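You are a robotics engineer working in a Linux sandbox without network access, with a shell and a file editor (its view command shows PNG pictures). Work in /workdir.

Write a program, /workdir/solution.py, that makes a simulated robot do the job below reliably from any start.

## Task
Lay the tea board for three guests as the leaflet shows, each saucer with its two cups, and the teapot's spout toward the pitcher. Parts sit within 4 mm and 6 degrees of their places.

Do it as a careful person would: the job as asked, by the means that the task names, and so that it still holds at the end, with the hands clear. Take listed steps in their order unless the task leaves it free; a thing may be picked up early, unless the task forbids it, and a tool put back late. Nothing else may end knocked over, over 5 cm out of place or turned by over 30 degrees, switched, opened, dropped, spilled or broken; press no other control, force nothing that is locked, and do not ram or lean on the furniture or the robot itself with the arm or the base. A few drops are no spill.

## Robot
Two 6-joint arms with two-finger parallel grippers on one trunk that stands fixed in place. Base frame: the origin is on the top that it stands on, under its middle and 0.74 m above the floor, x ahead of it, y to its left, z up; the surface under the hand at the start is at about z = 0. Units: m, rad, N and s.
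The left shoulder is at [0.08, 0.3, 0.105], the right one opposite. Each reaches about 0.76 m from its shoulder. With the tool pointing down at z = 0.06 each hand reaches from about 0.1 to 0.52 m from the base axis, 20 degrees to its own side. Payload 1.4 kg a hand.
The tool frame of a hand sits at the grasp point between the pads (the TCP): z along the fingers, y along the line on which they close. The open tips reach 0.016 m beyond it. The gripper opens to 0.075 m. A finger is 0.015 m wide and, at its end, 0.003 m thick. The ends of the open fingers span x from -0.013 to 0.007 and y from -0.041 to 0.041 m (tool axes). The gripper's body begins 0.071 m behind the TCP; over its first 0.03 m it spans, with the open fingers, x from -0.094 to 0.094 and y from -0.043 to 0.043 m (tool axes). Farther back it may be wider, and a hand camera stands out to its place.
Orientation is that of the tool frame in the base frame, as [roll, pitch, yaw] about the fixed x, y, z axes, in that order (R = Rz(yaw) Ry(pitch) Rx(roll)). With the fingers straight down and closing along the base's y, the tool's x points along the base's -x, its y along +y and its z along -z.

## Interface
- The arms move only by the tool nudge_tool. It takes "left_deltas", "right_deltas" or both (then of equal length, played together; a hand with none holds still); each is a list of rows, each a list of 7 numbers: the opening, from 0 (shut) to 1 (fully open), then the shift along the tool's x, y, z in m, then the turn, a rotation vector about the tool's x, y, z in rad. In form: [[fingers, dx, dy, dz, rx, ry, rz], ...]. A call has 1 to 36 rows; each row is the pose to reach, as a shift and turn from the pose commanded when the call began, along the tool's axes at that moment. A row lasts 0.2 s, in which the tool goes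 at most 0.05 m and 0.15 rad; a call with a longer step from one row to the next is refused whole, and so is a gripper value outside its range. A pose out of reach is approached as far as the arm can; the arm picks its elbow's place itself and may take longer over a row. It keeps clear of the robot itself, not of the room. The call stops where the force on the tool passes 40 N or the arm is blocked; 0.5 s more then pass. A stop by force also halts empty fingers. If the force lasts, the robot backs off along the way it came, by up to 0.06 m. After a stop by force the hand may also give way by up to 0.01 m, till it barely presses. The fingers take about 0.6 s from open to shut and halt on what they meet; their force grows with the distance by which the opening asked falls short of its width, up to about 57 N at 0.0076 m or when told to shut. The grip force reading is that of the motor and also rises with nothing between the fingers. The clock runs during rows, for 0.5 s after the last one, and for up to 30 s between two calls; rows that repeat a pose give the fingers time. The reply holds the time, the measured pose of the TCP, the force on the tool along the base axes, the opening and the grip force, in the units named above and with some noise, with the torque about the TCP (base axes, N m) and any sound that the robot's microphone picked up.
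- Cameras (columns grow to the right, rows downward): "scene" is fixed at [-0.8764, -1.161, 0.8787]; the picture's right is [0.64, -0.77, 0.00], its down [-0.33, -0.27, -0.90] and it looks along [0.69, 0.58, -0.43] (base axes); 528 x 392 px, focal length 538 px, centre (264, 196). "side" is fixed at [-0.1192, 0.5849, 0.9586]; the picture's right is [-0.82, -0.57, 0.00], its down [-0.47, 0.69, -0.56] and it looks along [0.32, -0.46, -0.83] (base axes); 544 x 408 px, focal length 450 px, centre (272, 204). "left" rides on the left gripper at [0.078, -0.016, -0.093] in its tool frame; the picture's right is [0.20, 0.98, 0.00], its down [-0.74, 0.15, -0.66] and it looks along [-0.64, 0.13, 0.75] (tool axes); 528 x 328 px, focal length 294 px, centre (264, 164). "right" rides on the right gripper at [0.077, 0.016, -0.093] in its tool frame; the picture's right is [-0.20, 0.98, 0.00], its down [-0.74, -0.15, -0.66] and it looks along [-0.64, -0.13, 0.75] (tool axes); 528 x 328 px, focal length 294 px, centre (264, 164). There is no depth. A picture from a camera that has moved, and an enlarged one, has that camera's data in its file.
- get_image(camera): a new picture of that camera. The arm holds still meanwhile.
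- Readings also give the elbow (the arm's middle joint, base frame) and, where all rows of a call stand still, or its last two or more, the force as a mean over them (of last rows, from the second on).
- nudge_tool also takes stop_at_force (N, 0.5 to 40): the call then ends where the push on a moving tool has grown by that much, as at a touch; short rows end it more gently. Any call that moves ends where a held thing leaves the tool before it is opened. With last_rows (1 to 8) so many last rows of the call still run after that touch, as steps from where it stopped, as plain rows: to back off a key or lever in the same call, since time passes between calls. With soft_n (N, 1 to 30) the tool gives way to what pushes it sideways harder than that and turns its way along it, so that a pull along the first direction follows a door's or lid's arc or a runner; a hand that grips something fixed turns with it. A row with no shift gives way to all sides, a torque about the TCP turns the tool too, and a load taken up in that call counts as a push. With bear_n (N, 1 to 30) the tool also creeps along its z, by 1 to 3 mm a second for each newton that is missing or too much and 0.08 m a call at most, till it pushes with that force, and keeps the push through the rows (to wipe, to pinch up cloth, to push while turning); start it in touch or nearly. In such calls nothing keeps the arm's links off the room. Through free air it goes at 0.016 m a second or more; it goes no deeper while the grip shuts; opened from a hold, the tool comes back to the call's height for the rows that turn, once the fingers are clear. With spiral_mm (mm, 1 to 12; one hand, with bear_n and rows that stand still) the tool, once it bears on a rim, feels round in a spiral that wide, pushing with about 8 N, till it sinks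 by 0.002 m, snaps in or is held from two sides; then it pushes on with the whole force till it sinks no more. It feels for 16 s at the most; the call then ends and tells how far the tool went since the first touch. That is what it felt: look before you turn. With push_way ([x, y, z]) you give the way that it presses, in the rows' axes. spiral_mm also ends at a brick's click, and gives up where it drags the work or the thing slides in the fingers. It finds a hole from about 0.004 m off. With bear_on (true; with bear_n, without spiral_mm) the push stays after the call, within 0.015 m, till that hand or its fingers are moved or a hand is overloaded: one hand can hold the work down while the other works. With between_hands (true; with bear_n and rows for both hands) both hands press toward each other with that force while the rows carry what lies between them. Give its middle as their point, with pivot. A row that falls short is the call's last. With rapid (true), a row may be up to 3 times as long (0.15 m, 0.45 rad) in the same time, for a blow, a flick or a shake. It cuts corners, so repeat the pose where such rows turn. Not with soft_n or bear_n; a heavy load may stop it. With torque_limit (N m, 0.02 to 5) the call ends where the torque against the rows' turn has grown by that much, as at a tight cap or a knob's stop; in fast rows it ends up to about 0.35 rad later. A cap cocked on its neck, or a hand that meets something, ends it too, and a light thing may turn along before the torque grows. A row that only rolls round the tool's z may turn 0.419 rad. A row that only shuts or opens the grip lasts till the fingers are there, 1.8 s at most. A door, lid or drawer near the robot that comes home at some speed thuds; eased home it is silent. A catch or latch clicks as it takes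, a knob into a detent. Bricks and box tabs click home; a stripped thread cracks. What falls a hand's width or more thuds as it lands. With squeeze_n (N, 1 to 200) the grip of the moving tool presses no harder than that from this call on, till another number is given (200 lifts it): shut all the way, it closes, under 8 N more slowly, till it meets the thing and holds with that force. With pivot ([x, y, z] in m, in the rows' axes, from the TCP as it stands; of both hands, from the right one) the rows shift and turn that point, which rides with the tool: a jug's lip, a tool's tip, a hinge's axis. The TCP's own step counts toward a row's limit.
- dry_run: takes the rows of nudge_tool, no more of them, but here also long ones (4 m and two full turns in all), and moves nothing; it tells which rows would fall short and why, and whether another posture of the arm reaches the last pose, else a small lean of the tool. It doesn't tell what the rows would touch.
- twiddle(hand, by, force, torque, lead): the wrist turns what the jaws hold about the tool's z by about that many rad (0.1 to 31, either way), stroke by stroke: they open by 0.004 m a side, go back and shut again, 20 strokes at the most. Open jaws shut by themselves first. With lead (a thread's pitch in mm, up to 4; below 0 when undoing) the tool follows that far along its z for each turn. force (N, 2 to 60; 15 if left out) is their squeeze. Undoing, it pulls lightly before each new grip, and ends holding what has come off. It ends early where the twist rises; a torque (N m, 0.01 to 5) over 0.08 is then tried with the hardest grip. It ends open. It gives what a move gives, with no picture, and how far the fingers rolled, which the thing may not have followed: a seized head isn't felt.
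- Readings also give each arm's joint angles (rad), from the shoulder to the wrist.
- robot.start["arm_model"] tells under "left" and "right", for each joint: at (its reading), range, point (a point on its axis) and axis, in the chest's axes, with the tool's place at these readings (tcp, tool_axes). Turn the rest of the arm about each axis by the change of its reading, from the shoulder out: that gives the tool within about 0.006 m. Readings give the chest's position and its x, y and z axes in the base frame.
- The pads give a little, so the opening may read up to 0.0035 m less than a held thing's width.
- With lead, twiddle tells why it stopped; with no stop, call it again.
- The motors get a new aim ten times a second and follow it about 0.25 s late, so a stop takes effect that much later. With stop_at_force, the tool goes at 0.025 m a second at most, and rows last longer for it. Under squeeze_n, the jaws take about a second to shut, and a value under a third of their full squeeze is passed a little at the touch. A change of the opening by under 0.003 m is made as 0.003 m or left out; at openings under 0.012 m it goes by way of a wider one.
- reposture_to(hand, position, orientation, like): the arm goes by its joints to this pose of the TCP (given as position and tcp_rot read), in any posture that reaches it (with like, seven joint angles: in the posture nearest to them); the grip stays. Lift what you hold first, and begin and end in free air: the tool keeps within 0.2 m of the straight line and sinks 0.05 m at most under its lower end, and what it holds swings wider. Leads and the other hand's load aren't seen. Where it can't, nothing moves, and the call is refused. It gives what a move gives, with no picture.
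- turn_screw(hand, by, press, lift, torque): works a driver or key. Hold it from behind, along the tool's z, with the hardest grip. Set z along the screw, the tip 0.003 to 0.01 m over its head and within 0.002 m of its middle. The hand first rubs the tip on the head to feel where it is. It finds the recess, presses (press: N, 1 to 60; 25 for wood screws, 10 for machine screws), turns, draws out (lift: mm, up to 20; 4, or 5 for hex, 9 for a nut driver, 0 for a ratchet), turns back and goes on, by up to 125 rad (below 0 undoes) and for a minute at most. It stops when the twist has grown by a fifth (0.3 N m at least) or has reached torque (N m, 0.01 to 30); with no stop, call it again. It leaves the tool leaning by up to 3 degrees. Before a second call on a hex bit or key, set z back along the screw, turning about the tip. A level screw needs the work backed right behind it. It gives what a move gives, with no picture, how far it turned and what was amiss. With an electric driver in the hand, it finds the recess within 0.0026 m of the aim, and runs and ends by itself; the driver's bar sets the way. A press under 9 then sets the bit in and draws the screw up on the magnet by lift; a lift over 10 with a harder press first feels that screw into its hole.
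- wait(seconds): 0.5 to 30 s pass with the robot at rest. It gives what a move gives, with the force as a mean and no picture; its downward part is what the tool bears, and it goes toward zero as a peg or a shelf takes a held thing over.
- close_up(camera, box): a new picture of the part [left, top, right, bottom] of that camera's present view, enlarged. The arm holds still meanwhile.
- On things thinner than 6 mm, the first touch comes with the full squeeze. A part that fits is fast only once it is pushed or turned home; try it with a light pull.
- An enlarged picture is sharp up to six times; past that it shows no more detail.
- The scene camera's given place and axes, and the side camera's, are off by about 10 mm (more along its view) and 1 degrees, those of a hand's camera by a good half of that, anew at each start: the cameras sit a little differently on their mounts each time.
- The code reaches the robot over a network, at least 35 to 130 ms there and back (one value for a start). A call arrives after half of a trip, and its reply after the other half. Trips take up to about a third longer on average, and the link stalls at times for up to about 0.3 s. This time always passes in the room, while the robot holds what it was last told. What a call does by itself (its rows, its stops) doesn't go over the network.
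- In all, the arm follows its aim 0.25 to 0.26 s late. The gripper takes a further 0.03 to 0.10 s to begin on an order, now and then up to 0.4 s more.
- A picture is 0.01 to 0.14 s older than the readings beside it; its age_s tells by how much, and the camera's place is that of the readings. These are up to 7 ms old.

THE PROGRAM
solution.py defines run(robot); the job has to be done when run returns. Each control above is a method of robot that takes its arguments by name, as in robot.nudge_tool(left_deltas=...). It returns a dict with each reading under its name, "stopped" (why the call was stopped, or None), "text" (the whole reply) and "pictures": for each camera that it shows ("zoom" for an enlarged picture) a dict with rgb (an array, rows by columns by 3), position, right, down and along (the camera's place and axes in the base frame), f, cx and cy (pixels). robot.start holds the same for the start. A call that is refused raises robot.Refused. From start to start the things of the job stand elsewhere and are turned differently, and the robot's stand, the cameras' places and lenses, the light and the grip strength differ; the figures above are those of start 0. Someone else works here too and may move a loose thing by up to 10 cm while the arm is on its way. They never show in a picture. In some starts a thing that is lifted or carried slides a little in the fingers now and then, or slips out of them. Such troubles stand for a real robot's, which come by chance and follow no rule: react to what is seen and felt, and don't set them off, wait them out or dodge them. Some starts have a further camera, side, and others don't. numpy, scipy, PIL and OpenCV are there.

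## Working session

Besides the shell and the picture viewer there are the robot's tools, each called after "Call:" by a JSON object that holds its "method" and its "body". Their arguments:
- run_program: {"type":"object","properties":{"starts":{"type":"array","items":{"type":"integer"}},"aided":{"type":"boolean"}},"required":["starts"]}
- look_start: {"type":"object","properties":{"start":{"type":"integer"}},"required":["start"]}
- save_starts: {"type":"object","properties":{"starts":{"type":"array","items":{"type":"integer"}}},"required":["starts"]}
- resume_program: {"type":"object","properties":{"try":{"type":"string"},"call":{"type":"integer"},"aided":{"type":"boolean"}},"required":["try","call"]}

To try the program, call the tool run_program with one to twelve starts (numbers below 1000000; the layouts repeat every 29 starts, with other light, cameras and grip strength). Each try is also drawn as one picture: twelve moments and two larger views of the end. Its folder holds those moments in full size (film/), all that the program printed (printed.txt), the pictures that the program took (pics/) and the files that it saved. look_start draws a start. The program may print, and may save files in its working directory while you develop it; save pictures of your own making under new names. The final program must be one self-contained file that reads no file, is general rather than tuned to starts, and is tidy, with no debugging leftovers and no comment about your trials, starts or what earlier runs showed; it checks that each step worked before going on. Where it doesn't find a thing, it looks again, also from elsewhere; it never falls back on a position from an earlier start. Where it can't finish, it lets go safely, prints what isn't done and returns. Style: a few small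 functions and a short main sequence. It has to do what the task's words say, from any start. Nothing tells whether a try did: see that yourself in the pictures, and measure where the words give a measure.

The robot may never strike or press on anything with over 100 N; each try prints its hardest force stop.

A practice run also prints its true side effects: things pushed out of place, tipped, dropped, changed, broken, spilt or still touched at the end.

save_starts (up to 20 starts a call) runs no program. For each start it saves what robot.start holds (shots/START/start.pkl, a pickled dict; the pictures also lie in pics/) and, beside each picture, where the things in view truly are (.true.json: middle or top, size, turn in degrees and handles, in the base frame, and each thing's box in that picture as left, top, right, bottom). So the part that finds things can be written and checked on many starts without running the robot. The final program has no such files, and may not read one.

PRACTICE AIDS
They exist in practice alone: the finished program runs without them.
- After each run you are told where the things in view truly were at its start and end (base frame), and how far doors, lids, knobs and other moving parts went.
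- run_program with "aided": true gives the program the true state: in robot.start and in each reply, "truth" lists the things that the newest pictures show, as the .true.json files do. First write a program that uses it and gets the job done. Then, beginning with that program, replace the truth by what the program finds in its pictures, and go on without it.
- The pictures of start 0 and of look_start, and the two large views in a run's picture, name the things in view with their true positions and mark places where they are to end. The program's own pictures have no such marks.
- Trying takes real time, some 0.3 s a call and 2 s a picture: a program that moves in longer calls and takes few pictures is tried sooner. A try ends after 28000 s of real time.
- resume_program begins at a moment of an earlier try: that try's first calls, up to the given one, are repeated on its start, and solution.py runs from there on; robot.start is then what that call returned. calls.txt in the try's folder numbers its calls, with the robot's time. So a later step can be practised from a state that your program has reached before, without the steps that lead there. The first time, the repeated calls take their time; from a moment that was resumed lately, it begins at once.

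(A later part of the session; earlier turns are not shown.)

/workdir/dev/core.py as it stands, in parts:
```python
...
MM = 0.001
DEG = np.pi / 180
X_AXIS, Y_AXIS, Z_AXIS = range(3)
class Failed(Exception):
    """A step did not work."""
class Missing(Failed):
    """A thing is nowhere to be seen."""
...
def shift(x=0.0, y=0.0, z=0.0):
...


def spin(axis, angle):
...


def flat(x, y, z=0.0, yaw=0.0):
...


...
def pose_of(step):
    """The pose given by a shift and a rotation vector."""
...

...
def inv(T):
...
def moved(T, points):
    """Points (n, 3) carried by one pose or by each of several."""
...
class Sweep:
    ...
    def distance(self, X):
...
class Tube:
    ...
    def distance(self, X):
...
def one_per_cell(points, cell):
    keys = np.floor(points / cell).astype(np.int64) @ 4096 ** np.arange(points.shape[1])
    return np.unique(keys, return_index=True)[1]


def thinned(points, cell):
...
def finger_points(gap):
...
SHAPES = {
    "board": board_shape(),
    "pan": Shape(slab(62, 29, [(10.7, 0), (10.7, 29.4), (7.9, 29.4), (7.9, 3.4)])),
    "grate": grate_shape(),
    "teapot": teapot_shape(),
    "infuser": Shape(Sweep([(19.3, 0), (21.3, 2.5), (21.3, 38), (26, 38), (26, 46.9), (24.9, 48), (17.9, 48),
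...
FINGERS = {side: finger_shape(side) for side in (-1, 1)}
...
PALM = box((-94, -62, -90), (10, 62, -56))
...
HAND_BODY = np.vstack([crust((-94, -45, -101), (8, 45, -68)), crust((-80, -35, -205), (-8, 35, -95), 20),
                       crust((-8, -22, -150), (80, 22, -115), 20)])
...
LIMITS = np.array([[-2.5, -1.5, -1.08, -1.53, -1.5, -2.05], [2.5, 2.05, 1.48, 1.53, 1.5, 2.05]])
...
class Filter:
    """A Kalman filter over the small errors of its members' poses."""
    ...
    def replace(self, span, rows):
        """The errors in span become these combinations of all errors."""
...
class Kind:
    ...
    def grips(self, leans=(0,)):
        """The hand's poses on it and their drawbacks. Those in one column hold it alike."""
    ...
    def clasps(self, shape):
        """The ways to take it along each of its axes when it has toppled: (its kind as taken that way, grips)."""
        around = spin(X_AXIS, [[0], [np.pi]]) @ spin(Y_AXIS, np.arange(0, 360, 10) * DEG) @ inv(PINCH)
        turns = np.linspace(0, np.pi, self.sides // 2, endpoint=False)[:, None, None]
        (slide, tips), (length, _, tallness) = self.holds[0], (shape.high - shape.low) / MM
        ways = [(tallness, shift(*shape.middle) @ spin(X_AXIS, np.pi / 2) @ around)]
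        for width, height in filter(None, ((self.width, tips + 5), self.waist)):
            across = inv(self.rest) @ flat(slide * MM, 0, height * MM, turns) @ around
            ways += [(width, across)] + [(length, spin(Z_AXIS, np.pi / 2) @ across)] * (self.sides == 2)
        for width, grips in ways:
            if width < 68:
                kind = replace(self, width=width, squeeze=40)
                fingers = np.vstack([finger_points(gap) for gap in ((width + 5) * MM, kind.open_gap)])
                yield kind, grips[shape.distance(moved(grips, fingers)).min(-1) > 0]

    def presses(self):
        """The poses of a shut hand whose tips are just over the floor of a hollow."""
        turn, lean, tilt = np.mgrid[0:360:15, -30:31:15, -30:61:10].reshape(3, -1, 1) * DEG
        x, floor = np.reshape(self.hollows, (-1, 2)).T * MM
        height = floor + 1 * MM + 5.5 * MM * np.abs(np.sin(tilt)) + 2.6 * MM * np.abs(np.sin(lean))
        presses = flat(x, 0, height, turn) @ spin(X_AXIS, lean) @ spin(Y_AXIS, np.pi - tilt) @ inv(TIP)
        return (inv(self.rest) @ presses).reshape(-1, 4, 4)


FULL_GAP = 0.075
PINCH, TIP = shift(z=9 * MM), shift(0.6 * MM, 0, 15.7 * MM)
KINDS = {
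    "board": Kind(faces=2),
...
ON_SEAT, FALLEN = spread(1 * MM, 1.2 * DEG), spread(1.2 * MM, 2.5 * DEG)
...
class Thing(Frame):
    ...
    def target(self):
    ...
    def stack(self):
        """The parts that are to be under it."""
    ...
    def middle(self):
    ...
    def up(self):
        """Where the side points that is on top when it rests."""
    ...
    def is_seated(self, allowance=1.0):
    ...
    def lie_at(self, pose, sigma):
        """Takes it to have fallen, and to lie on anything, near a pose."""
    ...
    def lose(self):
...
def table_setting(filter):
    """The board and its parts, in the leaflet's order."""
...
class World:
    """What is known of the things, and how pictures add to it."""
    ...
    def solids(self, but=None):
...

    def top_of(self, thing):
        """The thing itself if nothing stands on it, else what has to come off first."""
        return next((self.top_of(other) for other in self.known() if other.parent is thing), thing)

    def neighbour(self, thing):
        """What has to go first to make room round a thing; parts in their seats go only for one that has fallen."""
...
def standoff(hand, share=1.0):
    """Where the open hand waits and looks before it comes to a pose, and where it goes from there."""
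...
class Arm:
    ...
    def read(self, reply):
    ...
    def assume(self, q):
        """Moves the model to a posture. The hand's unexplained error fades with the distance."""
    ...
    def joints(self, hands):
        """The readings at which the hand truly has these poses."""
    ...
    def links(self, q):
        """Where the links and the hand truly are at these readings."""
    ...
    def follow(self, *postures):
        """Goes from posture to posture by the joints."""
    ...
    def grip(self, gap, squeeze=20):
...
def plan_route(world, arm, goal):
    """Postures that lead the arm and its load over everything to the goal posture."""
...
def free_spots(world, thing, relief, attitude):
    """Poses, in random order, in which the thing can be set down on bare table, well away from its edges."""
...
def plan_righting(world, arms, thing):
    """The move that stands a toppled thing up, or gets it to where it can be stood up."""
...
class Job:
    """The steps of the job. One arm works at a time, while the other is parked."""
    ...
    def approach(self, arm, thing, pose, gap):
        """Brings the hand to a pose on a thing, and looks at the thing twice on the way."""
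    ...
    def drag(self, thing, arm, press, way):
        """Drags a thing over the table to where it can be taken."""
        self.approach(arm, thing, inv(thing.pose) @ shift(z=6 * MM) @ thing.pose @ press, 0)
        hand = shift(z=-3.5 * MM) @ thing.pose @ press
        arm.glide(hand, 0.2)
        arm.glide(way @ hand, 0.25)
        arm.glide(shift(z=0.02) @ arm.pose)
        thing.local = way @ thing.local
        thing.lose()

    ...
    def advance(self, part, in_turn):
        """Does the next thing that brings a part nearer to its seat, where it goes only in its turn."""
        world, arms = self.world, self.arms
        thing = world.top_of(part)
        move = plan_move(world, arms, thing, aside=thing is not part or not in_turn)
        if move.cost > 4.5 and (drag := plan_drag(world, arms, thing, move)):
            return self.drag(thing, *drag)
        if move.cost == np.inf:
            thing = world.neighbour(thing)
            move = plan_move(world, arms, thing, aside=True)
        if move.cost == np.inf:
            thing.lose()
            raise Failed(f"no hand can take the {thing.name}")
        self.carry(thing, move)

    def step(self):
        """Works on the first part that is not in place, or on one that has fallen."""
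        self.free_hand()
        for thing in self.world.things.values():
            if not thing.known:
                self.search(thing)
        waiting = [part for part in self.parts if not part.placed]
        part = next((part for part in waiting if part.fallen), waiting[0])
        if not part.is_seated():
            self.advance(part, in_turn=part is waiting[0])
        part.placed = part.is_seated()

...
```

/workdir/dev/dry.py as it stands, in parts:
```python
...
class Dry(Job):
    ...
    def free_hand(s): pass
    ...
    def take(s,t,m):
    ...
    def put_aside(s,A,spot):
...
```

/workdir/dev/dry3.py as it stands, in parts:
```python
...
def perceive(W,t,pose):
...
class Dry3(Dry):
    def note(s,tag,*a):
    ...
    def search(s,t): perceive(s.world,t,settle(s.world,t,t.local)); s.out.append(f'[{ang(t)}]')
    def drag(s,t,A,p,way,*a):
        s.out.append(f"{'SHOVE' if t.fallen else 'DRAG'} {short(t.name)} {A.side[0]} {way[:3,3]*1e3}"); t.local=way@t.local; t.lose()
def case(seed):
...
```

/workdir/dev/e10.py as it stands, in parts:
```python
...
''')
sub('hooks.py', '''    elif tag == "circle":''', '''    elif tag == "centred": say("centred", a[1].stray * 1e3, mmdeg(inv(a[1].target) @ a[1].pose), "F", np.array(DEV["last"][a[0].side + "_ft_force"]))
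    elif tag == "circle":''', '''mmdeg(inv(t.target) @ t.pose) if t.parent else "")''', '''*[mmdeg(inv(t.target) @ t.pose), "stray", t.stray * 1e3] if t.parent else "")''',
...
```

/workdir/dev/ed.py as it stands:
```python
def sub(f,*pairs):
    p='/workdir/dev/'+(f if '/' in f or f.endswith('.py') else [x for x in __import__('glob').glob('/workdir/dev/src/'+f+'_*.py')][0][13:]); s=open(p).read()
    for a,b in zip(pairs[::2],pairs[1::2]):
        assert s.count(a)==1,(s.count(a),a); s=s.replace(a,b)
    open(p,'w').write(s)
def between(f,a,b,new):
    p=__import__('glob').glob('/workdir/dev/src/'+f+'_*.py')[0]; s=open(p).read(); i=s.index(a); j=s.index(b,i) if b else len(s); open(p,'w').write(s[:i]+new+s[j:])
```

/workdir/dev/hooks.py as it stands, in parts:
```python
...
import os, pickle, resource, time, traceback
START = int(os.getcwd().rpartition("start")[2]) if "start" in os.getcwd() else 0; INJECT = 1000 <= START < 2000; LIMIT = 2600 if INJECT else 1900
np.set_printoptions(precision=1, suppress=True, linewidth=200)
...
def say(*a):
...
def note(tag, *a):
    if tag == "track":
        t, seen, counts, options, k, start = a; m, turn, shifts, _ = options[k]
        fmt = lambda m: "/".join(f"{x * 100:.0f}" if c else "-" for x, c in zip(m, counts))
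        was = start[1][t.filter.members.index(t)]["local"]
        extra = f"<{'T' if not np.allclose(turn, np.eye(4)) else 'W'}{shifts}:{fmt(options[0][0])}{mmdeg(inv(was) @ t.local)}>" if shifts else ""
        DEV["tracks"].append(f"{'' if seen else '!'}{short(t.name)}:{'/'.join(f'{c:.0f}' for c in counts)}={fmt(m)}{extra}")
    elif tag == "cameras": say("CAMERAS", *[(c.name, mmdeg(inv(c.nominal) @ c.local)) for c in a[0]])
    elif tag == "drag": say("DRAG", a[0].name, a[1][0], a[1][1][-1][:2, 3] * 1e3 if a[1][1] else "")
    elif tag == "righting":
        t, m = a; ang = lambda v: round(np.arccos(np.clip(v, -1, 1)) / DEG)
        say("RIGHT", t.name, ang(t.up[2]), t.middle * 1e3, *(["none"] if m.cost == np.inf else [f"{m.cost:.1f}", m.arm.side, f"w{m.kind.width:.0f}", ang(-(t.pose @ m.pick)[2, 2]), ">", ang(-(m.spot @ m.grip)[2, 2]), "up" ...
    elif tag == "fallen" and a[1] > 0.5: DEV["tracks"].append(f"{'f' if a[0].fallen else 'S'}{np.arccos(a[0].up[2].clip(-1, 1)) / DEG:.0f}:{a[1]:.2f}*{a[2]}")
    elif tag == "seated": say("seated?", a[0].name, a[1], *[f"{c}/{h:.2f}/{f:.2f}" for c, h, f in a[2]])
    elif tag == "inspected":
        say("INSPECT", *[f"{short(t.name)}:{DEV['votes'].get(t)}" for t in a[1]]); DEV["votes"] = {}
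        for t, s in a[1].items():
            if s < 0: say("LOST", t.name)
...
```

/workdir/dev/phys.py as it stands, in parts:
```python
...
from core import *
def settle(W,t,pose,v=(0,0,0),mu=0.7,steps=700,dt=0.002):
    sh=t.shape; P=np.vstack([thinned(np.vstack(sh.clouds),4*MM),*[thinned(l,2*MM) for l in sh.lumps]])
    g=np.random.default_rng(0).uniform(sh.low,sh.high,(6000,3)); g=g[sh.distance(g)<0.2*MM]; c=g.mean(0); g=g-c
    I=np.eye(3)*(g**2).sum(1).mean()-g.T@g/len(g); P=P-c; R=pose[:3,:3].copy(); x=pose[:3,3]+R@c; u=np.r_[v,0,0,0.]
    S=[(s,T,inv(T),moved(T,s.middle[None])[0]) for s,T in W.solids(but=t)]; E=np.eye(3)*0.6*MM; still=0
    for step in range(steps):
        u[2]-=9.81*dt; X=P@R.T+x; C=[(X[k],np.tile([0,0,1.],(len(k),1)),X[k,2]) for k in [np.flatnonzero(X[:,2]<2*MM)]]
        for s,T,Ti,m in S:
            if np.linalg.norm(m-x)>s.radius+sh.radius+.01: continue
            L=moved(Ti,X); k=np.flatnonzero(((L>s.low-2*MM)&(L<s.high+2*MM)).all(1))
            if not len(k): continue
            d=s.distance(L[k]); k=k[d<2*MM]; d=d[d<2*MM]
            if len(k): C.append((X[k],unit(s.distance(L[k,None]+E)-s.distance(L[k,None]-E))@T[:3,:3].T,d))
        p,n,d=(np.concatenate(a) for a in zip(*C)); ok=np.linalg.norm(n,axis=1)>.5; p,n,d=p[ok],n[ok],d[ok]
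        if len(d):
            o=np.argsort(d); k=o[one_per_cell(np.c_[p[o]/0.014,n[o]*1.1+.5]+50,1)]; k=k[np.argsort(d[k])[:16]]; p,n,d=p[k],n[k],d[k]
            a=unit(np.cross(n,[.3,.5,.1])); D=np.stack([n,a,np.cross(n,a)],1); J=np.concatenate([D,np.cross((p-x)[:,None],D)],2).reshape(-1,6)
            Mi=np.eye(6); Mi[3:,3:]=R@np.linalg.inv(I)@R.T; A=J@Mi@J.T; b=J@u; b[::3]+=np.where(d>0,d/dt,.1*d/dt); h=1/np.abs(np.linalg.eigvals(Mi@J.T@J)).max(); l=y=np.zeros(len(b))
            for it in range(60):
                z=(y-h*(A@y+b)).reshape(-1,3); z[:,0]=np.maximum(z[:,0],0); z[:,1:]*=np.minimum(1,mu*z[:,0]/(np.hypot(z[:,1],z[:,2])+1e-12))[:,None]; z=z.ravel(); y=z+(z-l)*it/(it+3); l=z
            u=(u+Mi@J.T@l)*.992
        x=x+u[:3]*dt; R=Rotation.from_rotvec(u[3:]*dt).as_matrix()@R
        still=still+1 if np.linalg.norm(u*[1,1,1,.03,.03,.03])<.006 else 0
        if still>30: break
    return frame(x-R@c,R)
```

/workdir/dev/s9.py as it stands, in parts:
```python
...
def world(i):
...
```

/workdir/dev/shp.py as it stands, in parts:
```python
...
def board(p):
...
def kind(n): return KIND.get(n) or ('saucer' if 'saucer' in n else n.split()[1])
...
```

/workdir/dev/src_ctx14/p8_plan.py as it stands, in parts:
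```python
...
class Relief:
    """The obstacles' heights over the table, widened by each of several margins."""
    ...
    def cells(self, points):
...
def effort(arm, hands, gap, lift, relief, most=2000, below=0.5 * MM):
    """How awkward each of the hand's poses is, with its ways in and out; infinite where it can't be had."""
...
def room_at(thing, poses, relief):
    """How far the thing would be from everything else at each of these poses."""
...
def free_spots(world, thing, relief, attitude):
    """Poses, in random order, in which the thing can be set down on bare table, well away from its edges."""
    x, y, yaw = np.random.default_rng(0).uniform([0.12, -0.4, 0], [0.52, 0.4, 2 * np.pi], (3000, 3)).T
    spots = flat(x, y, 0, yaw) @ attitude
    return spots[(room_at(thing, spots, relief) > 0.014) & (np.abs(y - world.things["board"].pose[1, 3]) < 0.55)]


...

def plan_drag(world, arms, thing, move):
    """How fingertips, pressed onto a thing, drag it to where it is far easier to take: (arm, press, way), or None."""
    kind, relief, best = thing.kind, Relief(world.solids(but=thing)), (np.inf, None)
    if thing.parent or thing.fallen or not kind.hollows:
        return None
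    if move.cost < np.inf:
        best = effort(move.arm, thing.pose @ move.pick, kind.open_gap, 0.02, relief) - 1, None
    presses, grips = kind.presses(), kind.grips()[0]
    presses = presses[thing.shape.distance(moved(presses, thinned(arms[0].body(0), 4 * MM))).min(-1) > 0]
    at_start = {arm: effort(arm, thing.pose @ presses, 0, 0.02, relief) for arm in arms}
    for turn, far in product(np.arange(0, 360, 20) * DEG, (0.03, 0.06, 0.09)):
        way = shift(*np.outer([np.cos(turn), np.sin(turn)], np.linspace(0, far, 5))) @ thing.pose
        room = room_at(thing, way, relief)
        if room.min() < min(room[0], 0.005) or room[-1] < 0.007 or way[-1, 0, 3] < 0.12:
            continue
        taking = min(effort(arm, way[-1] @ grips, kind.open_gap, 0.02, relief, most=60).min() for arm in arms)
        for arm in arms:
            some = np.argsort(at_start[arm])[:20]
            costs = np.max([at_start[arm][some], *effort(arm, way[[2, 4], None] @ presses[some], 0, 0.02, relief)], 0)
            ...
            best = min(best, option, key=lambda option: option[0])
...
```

```bash
cd /workdir/dev; export OMP_NUM_THREADS=1 OPENBLAS_NUM_THREADS=1; python - <<'EOF'
from ed import *
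between('p6','    def presses(self):','\n\nFULL_GAP = ','')
sub('p6','''yield kind, grips[shape.distance(moved(grips, fingers)).min(-1) > 0]

''','''yield kind, grips[shape.distance(moved(grips, fingers)).min(-1) > 0]
''')
sub('p6','''    def top_of(self, thing):''','''    def due(self):
        """The part to work on: one that has fallen, or else the first that is not in place."""
        waiting = [thing for thing in self.things.values() if thing.support and not thing.placed]
        return max(waiting, key=lambda part: part.fallen)

    def top_of(self, thing):''')
sub('p9','''        waiting = [part for part in self.parts if not part.placed]
        part = next((part for part in waiting if part.fallen), waiting[0])
        if not part.is_seated():
            self.advance(part, in_turn=part is waiting[0])
''','''        part = self.world.due()
        if not part.is_seated():
            self.advance(part, in_turn=all(other.placed for other in self.parts[:self.parts.index(part)]))
''','''            return self.drag(thing, *drag)
        if move.cost == np.inf:
''','''            return self.drag(thing, *drag)
        if move.cost > 8 and (shove := plan_shove(world, arms, thing)):
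            return self.drag(thing, *shove)
        if move.cost == np.inf:
''','''        """Drags a thing over the table to where it can be taken."""
        self.approach(arm, thing, inv(thing.pose) @ shift(z=6 * MM) @ thing.pose @ press, 0)
        hand = shift(z=-3.5 * MM) @ thing.pose @ press
''','''        """Moves a thing with shut fingers, which come down on it or beside it, to where it can be taken."""
        self.approach(arm, thing, inv(thing.pose) @ shift(z=6 * MM) @ thing.pose @ press, 0)
        hand = shift(z=-3.5 * MM) @ thing.pose @ press
''')
sub('p8','''    spots = flat(x, y, 0, yaw) @ attitude
    return spots[(room_at(thing, spots, relief) > 0.014) & (np.abs(y - world.things["board"].pose[1, 3]) < 0.55)]
''','''    spots, due = flat(x, y, 0, yaw) @ attitude, world.due()
    apart = (due is thing) | (np.hypot(x - due.middle[0], y - due.middle[1]) > 0.17)
    return spots[apart & (room_at(thing, spots, relief) > 0.014) & (np.abs(y - world.things["board"].pose[1, 3]) < 0.55)]
''','''def plan_drag(world, arms, thing, move):''','''def fingertips(points):
    """The poses of a shut hand whose tips are just over one of these points."""
    turn, lean, tilt = np.mgrid[0:360:15, -30:31:15, -30:61:10].reshape(3, -1, 1) * DEG
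    x, y, z = np.transpose(points)
    height = z + 1 * MM + 5.5 * MM * np.abs(np.sin(tilt)) + 2.6 * MM * np.abs(np.sin(lean))
    return (flat(x, y, height, turn) @ spin(X_AXIS, lean) @ spin(Y_AXIS, np.pi - tilt) @ inv(TIP)).reshape(-1, 4, 4)


def plan_drag(world, arms, thing, move):''','''    presses, grips = kind.presses(), kind.grips()[0]
''','''    presses, grips = inv(kind.rest) @ fingertips([(x * MM, 0, z * MM) for x, z in kind.hollows]), kind.grips()[0]
''')
s=open('src/p8_plan.py').read().rstrip('\n')+'''


def openings(world, thing, relief):
    """The ways in which a thing can slide to where it is less hemmed in, best first: (gain, direction, distance)."""
    skin, crowding = moved(thing.pose, thing.shape.skin), cv2.GaussianBlur(relief.heights.clip(0, 0.08), (0, 0), 16)
    far = np.arange(0, 0.125, 0.01)
    for turn in np.arange(0, 360, 20) * DEG:
        direction = spin(Z_AXIS, turn)[:3, 0]
        points = skin + far[:, None, None] * direction
        gaps = np.array([shape.distance(moved(inv(pose), points + [0, 0, 2 * MM])).min(1)
                         for shape, pose in world.solids(but=thing)])
        x, y, _ = points.mean(1).T
        remote = np.hypot(x - 0.06, np.abs(y) - 0.3).clip(0.42) + (0.15 - x).clip(0) + np.abs(y).clip(0.35)
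        gains = -100 * crowding[relief.cells(points)].mean(1) - 15 * remote - 4 * far
        gains = np.where((gaps > gaps[:, :1].clip(max=6 * MM) - 2 * MM).all(0).cumprod(), gains - gains[0], 0)
        yield gains.max(), direction, far[gains.argmax()]


def plan_shove(world, arms, thing):
    """How shut fingers push a fallen thing to where it is less hemmed in: (arm, their pose on it, way), or None."""
    if not thing.fallen:
        return None
    relief, around, best = Relief(world.solids(but=thing)), Relief(world.solids()), (np.inf, None)
    skin = moved(thing.pose, np.vstack(thing.shape.clouds)) - thing.middle * [1, 1, 0]
    for gain, direction, far in sorted(openings(world, thing, relief), key=lambda option: -option[0]):
        if gain < 0.1 or 1 - 2 * gain > best[0]:
            break
        line = skin[np.abs(np.cross(skin, direction)[:, 2]) < 5 * MM]
        for z, behind in product(np.linspace(line[:, 2].min() + 7 * MM, line[:, 2].max() - 2 * MM, 3), (0.012, 0.022)):
            back = (line[line[:, 2] > z - MM] @ direction).min(initial=0) - behind
            hands, way = fingertips([thing.middle * [1, 1, 0] + back * direction + [0, 0, z]]), direction * (far + behind)
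            for arm in arms:
                costs = effort(arm, shift(z=-3.5 * MM) @ hands, 0, 0.02, around, most=150)
                for k in np.argsort(costs)[:min(10, np.isfinite(costs).sum())]:
                    onward = shift(*np.outer(way, [0.25, 0.5, 0.75, 1])) @ shift(z=-3.5 * MM) @ hands[k]
                    cost = max(costs[k], *effort(arm, onward, 0, 0.02, relief)) + 40 * (z - line[:, 2].min()) - 2 * gain
                    best = min(best, (cost, (arm, inv(thing.pose) @ hands[k], shift(*way))), key=lambda option: option[0])
    note("shove", thing, best)
    return best[1]

'''
open('src/p8_plan.py','w').write(s)
sub('dry3.py',"t.local=way@t.local; t.lose()","t.local=shift(*way[:3,3]*(1-.012*t.fallen/np.linalg.norm(way[:3,3])))@t.local; t.lose()")
EOF
python mk.py; F=$(grep FAIL base3.txt | cut -d' ' -f2); (timeout 560 python dry3.py 0/2 $F > o1.txt & timeout 560 python dry3.py 1/2 $F > o2.txt; wait); cat o1.txt o2.txt | cut -c1-220
```

```text
ok 84 scoop [ 89. 101.  48.] 43deg low1 7 s SHOVE scoop l [72.  0.  0.] [15] scoop>l4.9/9,20 scoop:l1.8/-25,65
ok 192 teapot [132. -64.  37.] 82deg low0 12 s (teapot)brush>r3.3/45,45 SHOVE teapot l [  18. -100.    0.] [82] SHOVE teapot r [ -23. -130.    0.] [82] R-teapot>r7.9/-4,-4 [82] R-teapot>l5.3/67,-10 [0] teapot:l1.4/20,20
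ok 27 scoop [109. 168.  15.] 83deg low0 8 s (scoop)gs>l1.8/5,5 SHOVE scoop l [-18. 100.   0.] [90] R-scoop>l8.0/3,3 [90] R-scoop>l4.3/-7,-5 [0] scoop:l1.9/-20,70
FAIL 109 white aroma cup [146. 118.  15.] 89deg low-0 9 s SHOVE wac l [-16. -28.   0.] [89] !no hand can [90] !no hand can
FAIL 255 scoop [ 87. 121.  31.] 180deg low25 32 s (scoop)block>l2.4/10,10 R-scoop>l5.1/0,0 [180] R-scoop>r4.2/0,0 [180] R-scoop>r4.2/10,10 [180] R-scoop>r4.2/10,10 [180] R-scoop>r4.2/-10,-10 [180] R-scoop>r4.2/-10,-10 [1
ok 334 white saucer [-35. 135.  38.] 169deg low25 6 s SHOVE ws l [-11.  61.   0.] [174] R-ws>l7.1/42,-62 [0] ws:l0.9/0,0
ok 400 grate [ -96. -154.   22.] 30deg low0 10 s SHOVE grate r [-70. -59.   0.] [0] grate:l1.5/5,5
FAIL 482 block [138. -16.  23.] 108deg low0 3 s !no hand can [0] !no hand can
ok 353 white saucer [-10. 123.  51.] 46deg low26 11 s SHOVE ws r [-7. 41.  0.] [50] SHOVE ws r [-11.  19.   0.] [34] SHOVE ws l [ 19. 110.   0.] [16] ws:l1.7/-1,0
ok 371 green saucer [-89. 189.  19.] 30deg low-0 2 s SHOVE gs l [-105.  -38.    0.] [0] gs:l1.4/0,0
ok 429 white saucer [-6. -7. 50.] 90deg low25 6 s SHOVE ws l [-132.    0.    0.] [90] R-ws>l5.0/0,0 [0] ws:l1.8/-30,-30
FAIL 489 white aroma cup [ -1. 111.  41.] 90deg low25 26 s (wac)scoop>l3.8/55,-35 (wac)brush>l2.6/55,-35 R-wac>l6.2/20,20 [89] R-wac>l2.3/49,-40 [0] scoop>l3.0/-10,-10 scoop>l3.0/-10,-10 scoop>l3.0/-10,-10 scoop>l3.0/-10
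FAIL 521 scoop [70. 99. 31.] 180deg low25 30 s R-scoop>l4.4/10,10 [180] R-scoop>r4.4/-10,-10 [180] R-scoop>r4.2/-10,-10 [180] R-scoop>r4.2/10,10 [180] R-scoop>r4.2/10,10 [180] R-scoop>r4.2/10,10 [180] R-scoop>r4.2/10,10 
FAIL 122 scoop [ 44. 157.  70.] 90deg low9 32 s R-scoop>l6.9/-17,-29 [180] R-scoop>l4.2/0,0 [180] R-scoop>r4.4/-20,-20 [180] R-scoop>r4.2/0,0 [180] R-scoop>r4.3/0,0 [180] R-scoop>r4.7/0,0 [180] R-scoop>r4.2/0,0 [180]
FAIL 21 teapot [127. -82.  46.] 91deg low5 4 s !no hand can [0] !no hand can
ok 107 blue saucer [-22.  15.  38.] 11deg low25 4 s SHOVE bs l [-32. -27.   0.] [13] bs:r1.6/37,35
FAIL 217 scoop [ 36. 140.  70.] 179deg low64 27 s R-scoop>l6.5/50,49 [180] R-scoop>l4.2/10,10 [180] R-scoop>l4.5/-10,-10 [180] (scoop)wtc>l2.3/0,0 R-scoop>l4.2/0,0 [180] R-scoop>l4.2/10,10 [180] R-scoop>l4.2/10,10 [180] 
ok 332 brush [111. -43.  25.] 28deg low0 8 s SHOVE brush l [ 30. -11.   0.] [21] brush>l6.6/13,30 brush:l1.9/-20,70
FAIL 388 scoop [135. 164.   6.] 180deg low-0 13 s (scoop)block>l2.5/30,30 (scoop)lid>r2.3/-25,-25 (scoop)infuser>r2.2/10,10 (scoop)teapot>r2.7/15,15 (scoop)grate>l2.6/45,45 (scoop)pan>l2.6/45,45 !no hand can [180] !no ha
ok 464 scoop [155. 152.   9.] 90deg low-0 4 s SHOVE scoop l [-40.  33.   0.] [90] R-scoop>l4.4/13,15 [0] scoop:l2.1/-20,70
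ok 258 white saucer [-105.  166.   22.] 41deg low-0 9 s SHOVE ws l [-41.  71.   0.] [0] ws:l0.8/0,0
ok 369 scoop [ 86. 150.  33.] 91deg low22 8 s SHOVE scoop l [ 47. -40.   0.] [90] R-scoop>l5.1/7,5 [0] scoop:l2.9/-25,65
FAIL 407 scoop [ 68. 109.  31.] 180deg low25 33 s SHOVE scoop l [68. 25.  0.] [180] (scoop)block>r2.3/20,20 SHOVE scoop l [-66. 114.   0.] [180] R-scoop>l4.2/10,10 [180] R-scoop>l4.2/10,10 [180] R-scoop>l4.2/10,10 [180] 
ok 467 white saucer [ 32. 115.  50.] 114deg low26 22 s SHOVE ws l [62.  0.  0.] [114] SHOVE ws l [42.  0.  0.] [146] (ws)scoop>l3.9/70,-20 SHOVE ws l [  18. -100.    0.] [161] (ws)lid>l2.5/35,35 (ws)infuser>l2.7/15,15 (w
ok 509 blue aroma cup [123. 180.  15.] 89deg low0 6 s SHOVE bac l [-36.  62.   0.] [89] R-bac>l6.1/29,29 [89] R-bac>l2.2/-29,60 [0] bac:l1.0/20,20
FAIL 561 green saucer [ 25. 225.  29.] 37deg low0 3 s !no hand can [0] !no hand can
```

```bash
cd /workdir/dev; export OMP_NUM_THREADS=1 OPENBLAS_NUM_THREADS=1; python - <<'EOF'
from ed import *
sub('phys.py','def settle(W,t,pose,v=(0,0,0),mu=0.7,steps=700,dt=0.002):','def settle(W,t,pose,v=(0,0,0),mu=0.7,steps=700,dt=0.002,hand=None,grip_mu=1.2):',
"    g=np.random","    if hand: G=np.stack(np.meshgrid(*[np.arange(a,b+1e-4,2*MM) for a,b in zip(sh.low,sh.high)]),-1).reshape(-1,3); G=G[np.abs(sh.distance(G))<.05*MM]; P=np.vstack([P,G[np.abs(sh.distance(G+[.3*MM,.3*MM,0])+sh.distance(G-[.3*MM,.3*MM,0]))>.2*MM]])\n    g=np.random",
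"X[k,2]) for k in [np.flatnonzero(X[:,2]<2*MM)]]\n        for s,T,Ti,m in S:","X[k,2],np.zeros((len(k),3)),np.full(len(k),mu)) for k in [np.flatnonzero(X[:,2]<2*MM)]]\n        F=[(s,T,inv(T),moved(T,s.middle[None])[0],(T2-T)[:3,3]/dt) for (s,T),(_,T2) in zip(hand(step*dt),hand(step*dt+dt))] if hand else []\n        for s,T,Ti,m,*w in S+F:",
"@T[:3,:3].T,d))\n        p,n,d=(np.concatenate(a) for a in zip(*C)); ok=np.linalg.norm(n,axis=1)>.5; p,n,d=p[ok],n[ok],d[ok]","@T[:3,:3].T,d,np.tile(w[0] if w else np.zeros(3),(len(k),1)),np.full(len(k),grip_mu if w else mu)))\n        p,n,d,w,m=(np.concatenate(a) for a in zip(*C)); ok=np.linalg.norm(n,axis=1)>.5; p,n,d,w,m=p[ok],n[ok],d[ok],w[ok],m[ok]",
"np.c_[p[o]/0.014,n[o]*1.1+.5]+50","np.c_[p[o]/(0.005 if hand else 0.014),n[o]*1.1+.5]+300",
"[:16]]; p,n,d=p[k],n[k],d[k]","[:40 if hand else 16]]; p,n,d,w,m=p[k],n[k],d[k],w[k],m[k]","b=J@u; ","b=J@u-(D@w[...,None]).ravel(); ","mu*z[:,0]","m*z[:,0]","if still>30: break","if still>30 and not hand: break")
EOF
sed -i 's/4096 \*\* np.arange/4096 ** np.arange/' core.py; cat > t31.py <<'EOF'
from phys import *; import sys,pickle,glob
from mkdrops import scene
W=World(); W.fixtures=[]; t=W.things['scoop']
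def trial(start,roll,height,along,gap,way,mu,gmu,tilt=0):
    pose=spin(X_AXIS,start*DEG)@t.kind.rest; pose=shift(z=-moved(pose,t.shape.skin)[:,2].min())@pose
    c=moved(pose,np.array([[0,0,along*MM]]))[0]; H=shift(*c)@shift(z=3*MM)@spin(Y_AXIS,np.pi-tilt*DEG)@inv(PINCH)
    T=spin(X_AXIS,-roll*DEG); T=shift(z=height*MM-moved(T@pose,np.vstack(t.shape.lumps))[:,2].min())@T; pose,H=T@pose,T@H
    end=standoff(H) if way==0 else H@shift(z=-.04)
    def hand(s):
        g=12.2*MM+min(max(s-.05,0)*.075,(gap-12)*MM); f=np.clip((s-.7)/.7,0,1); f=f*f*(3-2*f); P=shift(*(end-H)[:3,3]*f)@H; P=shift(z=max(s-1.6,0)*.2)@P
        return [(FINGERS[k],P@shift(y=k*g/2,z=1.8*MM)) for k in FINGERS]
    low=moved(H,np.vstack([finger_points(gap*MM),HAND_BODY]))[:,2].min()
    t.lie_at(settle(W,t,pose,mu=mu,steps=800,dt=.003,hand=hand,grip_mu=gmu),FALLEN); a=np.arccos(t.up[2].clip(-1,1))/DEG
    return f'{a:.0f}'+('^' if t.middle[2]>.015 else '')+('!' if low<0 else '')
if __name__=='__main__':
    start=int(sys.argv[1])
    for roll,height,gap,way in [(54,18,36,0),(54,18,36,1),(62,20,36,0),(62,20,36,1),(70,25,36,0),(70,25,36,1),(62,3,17,1),(45,14,36,0)]:
        print(start,roll,height,gap,way,*[trial(start,roll,height,along,gap,way,mu,gmu) for along,mu,gmu in((45,.6,1.2),(45,1,1.5),(72,.6,1.2),(72,1,1.5))],flush=True)
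EOF
(timeout 400 python t31.py 180 > o1.txt & timeout 400 python t31.py 90 > o2.txt; wait); cat o1.txt o2.txt; grep -h " scoop" base3.txt | grep -o "^[a-zA-Z]* [0-9]* scoop.*deg\|^plain [0-9]* scoop" | sed 's/.*\] //;s/plain.*/0deg/' | sort -n | tr '\n' ' '
```

```text
180 54 18 36 0 134^ 135^ 90 90
180 54 18 36 1 130^ 135^ 90 90
180 62 20 36 0 138^ 138^ 127^ 126^
180 62 20 36 1 140^ 141^ 126^ 126^
180 70 25 36 0 140^ 140^ 126^ 126^
180 70 25 36 1 143^ 144^ 127^ 130^
180 62 3 17 1 180 180 180 180
180 45 14 36 0 180 180 180 180
90 54 18 36 0 180 180 180 180
90 54 18 36 1 180 180 180 180
90 62 20 36 0 180 118^ 180 180
90 62 20 36 1 180 117^ 180 180
90 70 25 36 0 115^ 116^ 125^ 126^
90 70 25 36 1 111^ 118^ 128^ 127^
90 62 3 17 1 0 90 0 0
90 45 14 36 0 90 180 90 90
0deg 0deg 0deg 0deg 4deg 16deg 23deg 23deg 26deg 43deg 46deg 50deg 56deg 56deg 81deg 83deg 90deg 90deg 90deg 90deg 90deg 90deg 91deg 93deg 171deg 179deg 180deg 180deg 180deg 180deg 
```

```bash
cd /workdir/dev; export OMP_NUM_THREADS=1 OPENBLAS_NUM_THREADS=1; cat > t32.py <<'EOF'
from dry import *
print(LIMITS)
turn,h,tilt=np.meshgrid(np.arange(4)*np.pi/2,[50,62,76],np.arange(-70,71,10)*DEG,indexing='ij')
G=flat(0,0,h*MM,turn)@spin(Y_AXIS,np.pi-tilt)@inv(PINCH); G=G.reshape(-1,4,4); sh=SHAPES['scoop']; lab=np.c_[turn.ravel()/DEG,h.ravel(),tilt.ravel()/DEG].round()
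for i in range(29):
    W,arms=s9.world(i); parts=list(W.things.values())[1:]; t=W.things['scoop']
    for p in parts[:parts.index(t)]: p.parent,p.local,p.known,p.placed=p.support,p.seat,True,True
    if i==0:
        body=np.vstack([finger_points(g*MM) for g in(13,18,23)]+[arms[0].body(.023)]); ok=(sh.distance(moved(G,body)).min(-1)>0)&(np.abs(moved(inv(G),sh.skin)[...,2].min(-1))<1)
        ok&=PALM.distance(moved(inv(G),sh.skin)).min(-1)>0; G,lab=G[ok],lab[ok]; print(len(G))
    relief=Relief(W.solids(but=t)); out=[]
    E={A:[effort(A,shift(z=.022*(k==0))@t.target@spin(Z_AXIS,k*np.pi/2)@G,.03,.055,relief) for k in range(4)] for A in arms}
    for k in(1,2,3):
        c,A=min(((E[A][0]+E[A][k],A) for A in arms),key=lambda o:o[0].min()); out.append(f'{A.side[0]}{c.min():.1f}{lab[c.argmin()]}')
    print(i,(t.target[:2,3]*1e3),*out)
EOF
python t32.py
```

```text
[[-2. -2. -1. -2. -2. -2.]
 [ 2.  2.  1.  2.  2.  2.]]
106
0 [437. 141.] l0.8[90. 62. 40.] linf[  0.  50. -70.] l0.6[180.  62.  30.]
1 [433.  43.] l0.7[90. 62. 40.] linf[  0.  50. -70.] l0.6[180.  62.  30.]
2 [432. 234.] linf[  0.  50. -70.] linf[  0.  50. -70.] l1.1[180.  62.  30.]
3 [434. 436.] l0.9[180.  76.  30.] linf[  0.  50. -70.] l1.0[270.  62.  40.]
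4 [446. 436.] l1.7[180.  76.  30.] linf[  0.  50. -70.] l2.2[270.  62.  40.]
5 [433. 231.] linf[  0.  50. -70.] linf[  0.  50. -70.] l0.9[180.  62.  30.]
6 [433.  37.] l0.8[90. 62. 40.] linf[  0.  50. -70.] l0.7[180.  62.  30.]
7 [436. -60.] l0.9[90. 62. 40.] linf[  0.  50. -70.] l1.0[180.  76.  40.]
8 [382.  37.] l0.6[90. 76. 30.] linf[  0.  50. -70.] l0.6[180.  62.  30.]
9 [440. 333.] linf[  0.  50. -70.] linf[  0.  50. -70.] linf[  0.  50. -70.]
10 [446. 434.] l1.0[180.  76.  30.] linf[  0.  50. -70.] l1.9[270.  62.  40.]
11 [428. -65.] l0.9[90. 62. 40.] linf[  0.  50. -70.] r0.7[270.  76.  30.]
12 [ 383. -121.] r0.6[180.  76.  20.] linf[  0.  50. -70.] r0.6[270.  76.  30.]
13 [434. 352.] linf[  0.  50. -70.] linf[  0.  50. -70.] linf[  0.  50. -70.]
14 [432.  37.] l0.7[90. 62. 40.] linf[  0.  50. -70.] l0.6[180.  62.  30.]
15 [428. 242.] linf[  0.  50. -70.] linf[  0.  50. -70.] l0.8[180.  62.  30.]
16 [431. 137.] l0.8[90. 62. 40.] linf[  0.  50. -70.] l0.6[180.  62.  30.]
17 [ 385. -103.] r0.6[180.  76.  20.] linf[  0.  50. -70.] r0.7[270.  76.  30.]
18 [382. 185.] l0.8[90. 62. 40.] linf[  0.  50. -70.] l0.6[180.  76.  20.]
19 [427. 244.] linf[  0.  50. -70.] linf[  0.  50. -70.] l0.7[180.  62.  30.]
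20 [442. 230.] linf[  0.  50. -70.] linf[  0.  50. -70.] linf[  0.  50. -70.]
21 [424. 350.] l1.4[180.  76.  20.] linf[  0.  50. -70.] linf[  0.  50. -70.]
22 [436. -59.] l0.9[90. 62. 40.] linf[  0.  50. -70.] l0.9[180.  76.  40.]
23 [432. 337.] linf[  0.  50. -70.] linf[  0.  50. -70.] linf[  0.  50. -70.]
24 [423. 342.] l1.1[180.  62.  30.] linf[  0.  50. -70.] linf[  0.  50. -70.]
25 [423.  40.] l0.7[90. 76. 30.] linf[  0.  50. -70.] l0.6[180.  62.  30.]
26 [430. 241.] linf[  0.  50. -70.] linf[  0.  50. -70.] l1.0[180.  62.  30.]
27 [420. 146.] l0.7[90. 76. 30.] linf[  0.  50. -70.] l0.6[180.  62.  30.]
28 [441. 233.] linf[  0.  50. -70.] linf[  0.  50. -70.] linf[  0.  50. -70.]
```

```bash
cd /workdir/dev; export OMP_NUM_THREADS=1 OPENBLAS_NUM_THREADS=1; python - <<'EOF'
from ed import *
sub('p6','''(slide, tips), (length, _, tallness) = self.holds[0], (shape.high''','''(_, tips), (length, _, tallness) = self.holds[0], (shape.high''','flat(slide * MM, 0, height * MM, turns)','flat(0, 0, height * MM, turns)')
sub('p8','''    if not thing.fallen:
        return None
    relief, around''','''    if thing.parent or not thing.fallen and world.neighbour(thing) is not thing:
        return None
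    relief, around''','push a fallen thing to','push a loose thing to')
s=open('hooks.py').read()
s=s.replace('''INJECT = 1000 <= START < 2000; LIMIT = 2600 if INJECT else 1900''','''INJECT = 1000 <= START < 2000; LIMIT = 2600 if INJECT else 1900 if START < 2000 else 900 if START < 3000 else 2600''')
s=s.replace('''    elif tag == "righting":''','''    elif tag == "shove": say("SHOVE", a[0].name, *([f"{a[1][0]:.1f}", a[1][1][0].side, "tip", (a[0].pose @ a[1][1][1] @ TIP)[:3, 3] * 1e3, "way", a[1][1][2][:2, 3] * 1e3] if a[1][1] else ["none"]))
    elif tag == "righting":''')
s=s.replace('''say("DRAG", a[0].name, a[1][0], a[1][1][-1][:2, 3] * 1e3 if a[1][1] else "")''','''say("DRAG", a[0].name, a[1][0], a[1][1][-1][:2, 3] * 1e3 if a[1][1] else "")''')
s+='''

def roll_of(t): return round(np.arctan2(t.pose[2, 1], t.pose[2, 0]) / DEG)
if 2000 <= START < 2100:
    TRIALS = [(54, 18), (40, 14), (66, 22), (54, 30)]
    def lay(job):
        global attitudes
        t = job.world.things["scoop"]; plain = attitudes; rng = np.random.default_rng(START)
        for p in job.parts: p.placed = p is not t
        for n in range(12):
            roll, height = TRIALS[(START + n // 3) % 4]; sign = rng.choice([-1, 1])
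            def attitudes(thing):
                for turn, h, drawback in ((sign * roll * DEG, height * MM, 0), (0, 0, 9)):
                    attitude = pose_of(np.r_[0, 0, 0, turn * thing.pose[:3, 2]]) @ shift(*-thing.middle) @ thing.pose
                    attitude[2, 3] += h - moved(attitude, np.vstack(thing.shape.lumps))[:, 2].min()
                    yield attitude, drawback
            try:
                job.free_hand()
                if not t.known: job.search(t)
                before = roll_of(t); move = plan_righting(job.world, job.arms, t)
                if move.cost == np.inf: break
                at = roll_of(type("T", (), dict(pose=move.spot)))
                with suppress(Failed): job.take(t, move); job.put_aside(move.arm, move.spot)
                job.free_hand(); t.lose(); job.search(t); say("ROLL", roll, height, "from", before, "let go", at, "now", roll_of(t), "off", (t.middle - move.spot[:3, 3]) * 1e3)
            except Failed as e: say("TROUBLE", e)
        raise Missing("trial over")
    Job.lay = lay


def drop_on_way(job, arm, goal, rng, where=None):
    """opens the fingers part way along the route"""
    thing = arm.load; route = np.vstack([arm.q, plan_route(job.world, arm, goal)]); q = np.vstack([np.linspace(a, b, 60) for a, b in zip(route, route[1:])])
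    at = (arm.links(q)[:, 6] @ thing.local)[:, :3, 3]; far = np.r_[0, np.cumsum(np.linalg.norm(np.diff(at, axis=0), axis=1))]
    k = np.searchsorted(far, rng.uniform(0.1, 0.95) * far[-1]) if where is None else where(at)
    arm.follow(*route[1:1 + k // 60], q[k]); arm.assume(arm.q); say("INJECT drop", thing.name, thing.middle * 1e3); thing.lose(); arm.load = None; arm.grip(FULL_GAP)
    raise Failed("injected drop")


if 2100 <= START < 2200 or 3000 <= START < 4000:
    RNG = np.random.default_rng(START); plain_put = Job.put; EDGE = START < 3000
    NAMES = list(table_setting(Filter()))[1:]
    DROPS = ["grate"] * 2 + [f"{c} saucer" for c in ("green", "white", "blue")] * 2 if EDGE else [*map(str, RNG.choice(NAMES, 6, replace=False)), *["scoop"] * (START % 2)]
    def put(job, arm):
        thing = arm.load
        if thing.name not in DROPS: return plain_put(job, arm)
        DROPS.remove(thing.name); goal = arm.joints(shift(z=thing.kind.depth * MM + 0.015) @ thing.target @ inv(thing.local))
        def edge(at):
            x, y, _ = np.abs(moved(inv(job.board.pose), at)).T; return np.abs(np.maximum(x - 0.1, y - 0.18) - 0.012).argmin()
        drop_on_way(job, arm, goal, RNG, edge if EDGE else None)
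    Job.put = put
    if EDGE:
        plain_lay, plain_advance = Job.lay, Job.advance
        def lay(job):
            job.parts = [p for p in job.parts if p.name in ("pan", "grate") or "saucer" in p.name]
            job.world.due = lambda: max((p for p in job.parts if not p.placed), key=lambda p: p.fallen)
            plain_lay(job); raise Missing("trial over")
        def advance(job, part, in_turn):
            if part.fallen and not getattr(part, "shoved", 0) and (shove := plan_shove(job.world, job.arms, part)):
                job.drag(part, *shove); part.shoved = 1; return
            part.shoved = 0; plain_advance(job, part, in_turn)
        Job.lay, Job.advance = lay, advance
'''
open('hooks.py','w').write(s)
EOF
python mk.py hooks.py; python dry3.py 21 482 561 109 | cut -c1-200; python - <<'EOF'
from dry import *; import dry
W,arms=s9.world(3); t=W.things['scoop']
def attitudes(thing):
    for turn, h, drawback in ((66 * DEG, 22 * MM, 0), (0, 0, 9)):
        attitude = pose_of(np.r_[0, 0, 0, turn * thing.pose[:3, 2]]) @ shift(*-thing.middle) @ thing.pose
        attitude[2, 3] += h - moved(attitude, np.vstack(thing.shape.lumps))[:, 2].min()
        yield attitude, drawback
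core.attitudes=attitudes; core.note=lambda *a:0
m=plan_righting(W,arms,t); print(m.cost,m.spot*100,(m.spot@m.grip)*100,t.pose*100)
EOF
```

```text
FAIL 21 teapot [127. -82.  46.] 91deg low5 4 s !no hand can [0] !no hand can
FAIL 482 block [138. -16.  23.] 108deg low0 3 s !no hand can [0] !no hand can
FAIL 561 green saucer [ 25. 225.  29.] 37deg low0 3 s !no hand can [0] !no hand can
FAIL 109 white aroma cup [146. 118.  15.] 89deg low-0 9 s SHOVE wac l [-16. -28.   0.] [89] !no hand can [90] !no hand can
9.858060763801214 [[  0. -35. -94.  33.]
 [ -0.  94. -35.   8.]
 [100.   0.  -0.   1.]
 [  0.   0.   0. 100.]] [[ -94.  -35.   -0.   26.]
 [ -35.   94.    0.    6.]
 [  -0.    0. -100.    2.]
 [   0.    0.    0.  100.]] [[ -0. 100.   9.  50.]
 [  0.  -9. 100.  35.]
 [100.   0.  -0.   1.]
 [  0.   0.   0. 100.]]
```

```bash
cd /workdir/dev; export OMP_NUM_THREADS=1 OPENBLAS_NUM_THREADS=1; python - <<'EOF'
from dry3 import *; import dry
core.note=lambda *a:0; plain=core.attitudes
for lay in (3,8):
  W,arms=s9.world(lay); t=W.things['scoop']
  for R,H in ((40,14),(54,18),(54,30),(62,22),(66,30),(75,35)):
    def attitudes(thing):
        for turn, h, drawback in ((R * DEG, H * MM, 0), (0, 0, 9)):
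            attitude = pose_of(np.r_[0, 0, 0, turn * thing.pose[:3, 2]]) @ shift(*-thing.middle) @ thing.pose
            attitude[2, 3] += h - moved(attitude, np.vstack(thing.shape.lumps))[:, 2].min()
            yield attitude, drawback
    core.attitudes=attitudes
    m=plan_righting(W,arms,t); print(R,H,f'{m.cost:.1f}',m.spot[:3,3]*1e3,(m.spot@m.grip)[:3,2]*100,(m.spot@m.grip)[:3,1]*100)
core.attitudes=plain
for seed in (21,482,561,109):
    W,arms,t=case(seed)
    if seed!=109: perceive(W,t,settle(W,t,t.local))
    B=inv(W.things['board'].pose); relief=Relief(W.solids(but=t))
    print(seed,t.name,t.fallen,t.parent,(B@[*t.middle,1])[:3]*1e3,t.middle*1e3,W.neighbour(t).name,'leaflet',(B@W.fixtures[-1][1])[0,3]*1e3,[(f'{g:.1f}',round(np.arctan2(d[1],d[0])/DEG),round(f*1e3)) for g,d,f in openings(W,t,relief) if g>.05])
EOF
```

```text
40 14 0.9 [ 424. -111.   26.] [ 15. -62. -77.] [-18.  74. -64.]
54 18 9.9 [328.  81.   6.] [  -0.    0. -100.] [-35.  94.   0.]
54 30 4.2 [518. -69.  43.] [ 30. -75. -59.] [-22.  55. -81.]
62 22 9.9 [328.  81.   6.] [  -0.    0. -100.] [-35.  94.   0.]
66 30 9.9 [328.  81.   6.] [  -0.    0. -100.] [-35.  94.   0.]
75 35 1.3 [ 498. -229.   47.] [ 18. -95. -26.] [ -5.  25. -97.]Traceback (most recent call last):
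  File "<stdin>", line 12, in <module>
TypeError: 'NoneType' object is not subscriptable
```

```bash
cd /workdir/dev; export OMP_NUM_THREADS=1 OPENBLAS_NUM_THREADS=1; python - <<'EOF'
from dry3 import *; import dry
core.note=lambda *a:0; plain=core.attitudes
W,arms=s9.world(3); t=W.things['scoop']; relief=Relief(W.solids(but=t)); body=thinned(arms[0].body(.036),10*MM)
for R,H in ((54,18),(66,30)):
    attitude = pose_of(np.r_[0, 0, 0, R*DEG * t.pose[:3, 2]]) @ shift(*-t.middle) @ t.pose
    attitude[2, 3] += H*MM - moved(attitude, np.vstack(t.shape.lumps))[:, 2].min()
    spots=free_spots(W,t,relief,attitude)[:80]; print(len(spots))
    for kind,grips in t.kind.clasps(t.shape):
        low=moved(attitude@grips,body)[...,2].min(-1); picks=effort(arms[0],t.pose@grips,kind.open_gap,t.way_up,relief)
        print(kind.width,len(grips),[(tilt(t.pose@grips[k]),round(low[k]*1e3),round(picks[k],1),[round(effort(A,spots@grips[k],kind.free_gap,.02,relief,most=m).min(),1) for A in arms[:1] for m in(4,80)]) for k in np.flatnonzero(np.isfinite(picks))])
for seed in (21,482,561,109):
    W,arms,t=case(seed)
    if seed!=109: perceive(W,t,settle(W,t,t.local))
    B=inv(W.things['board'].pose); relief=Relief(W.solids(but=t))
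    print(seed,t.name,t.fallen,t.parent,(B@[*t.middle,1])[:3]*1e3,t.middle*1e3,W.neighbour(t).name,'leaflet',(B@W.fixtures[-1][1])[0,3]*1e3,[(f'{g:.1f}',round(np.arctan2(d[1],d[0])/DEG),round(f*1e3)) for g,d,f in openings(W,t,relief) if g>.05])
EOF
```

```text
80
12 60 [(0, 12, np.float64(0.5), [np.float64(inf), np.float64(0.5)])]
12.0 72 []
12 59 []
12.0 72 []
80
12 60 [(0, 22, np.float64(0.5), [np.float64(inf), np.float64(0.7)])]
12.0 72 []
12 59 []
12.0 72 []
21 teapot True None [127. -82.  46.] [495. 129.  47.] brush leaflet 208.1995146981482 []
482 block True None [138. -16.  23.] [458.  29.  23.] scoop leaflet 204.48921900885182 []
561 green saucer True None [ 25. 225.  29.] [412. 520.  29.] green tasting cup leaflet 210.56561248727212 []
109 white aroma cup True None [146. 118.  15.] [522. -80.  15.] scoop leaflet 188.01887233965343 [('0.1', 120, 20), ('0.1', 140, 10), ('0.1', 160, 10), ('0.1', 180, 10), ('0.1', -160, 10), ('0.1', -140, 10), ('0.2', -120, 20), ('0.1', -100, 50)]
```

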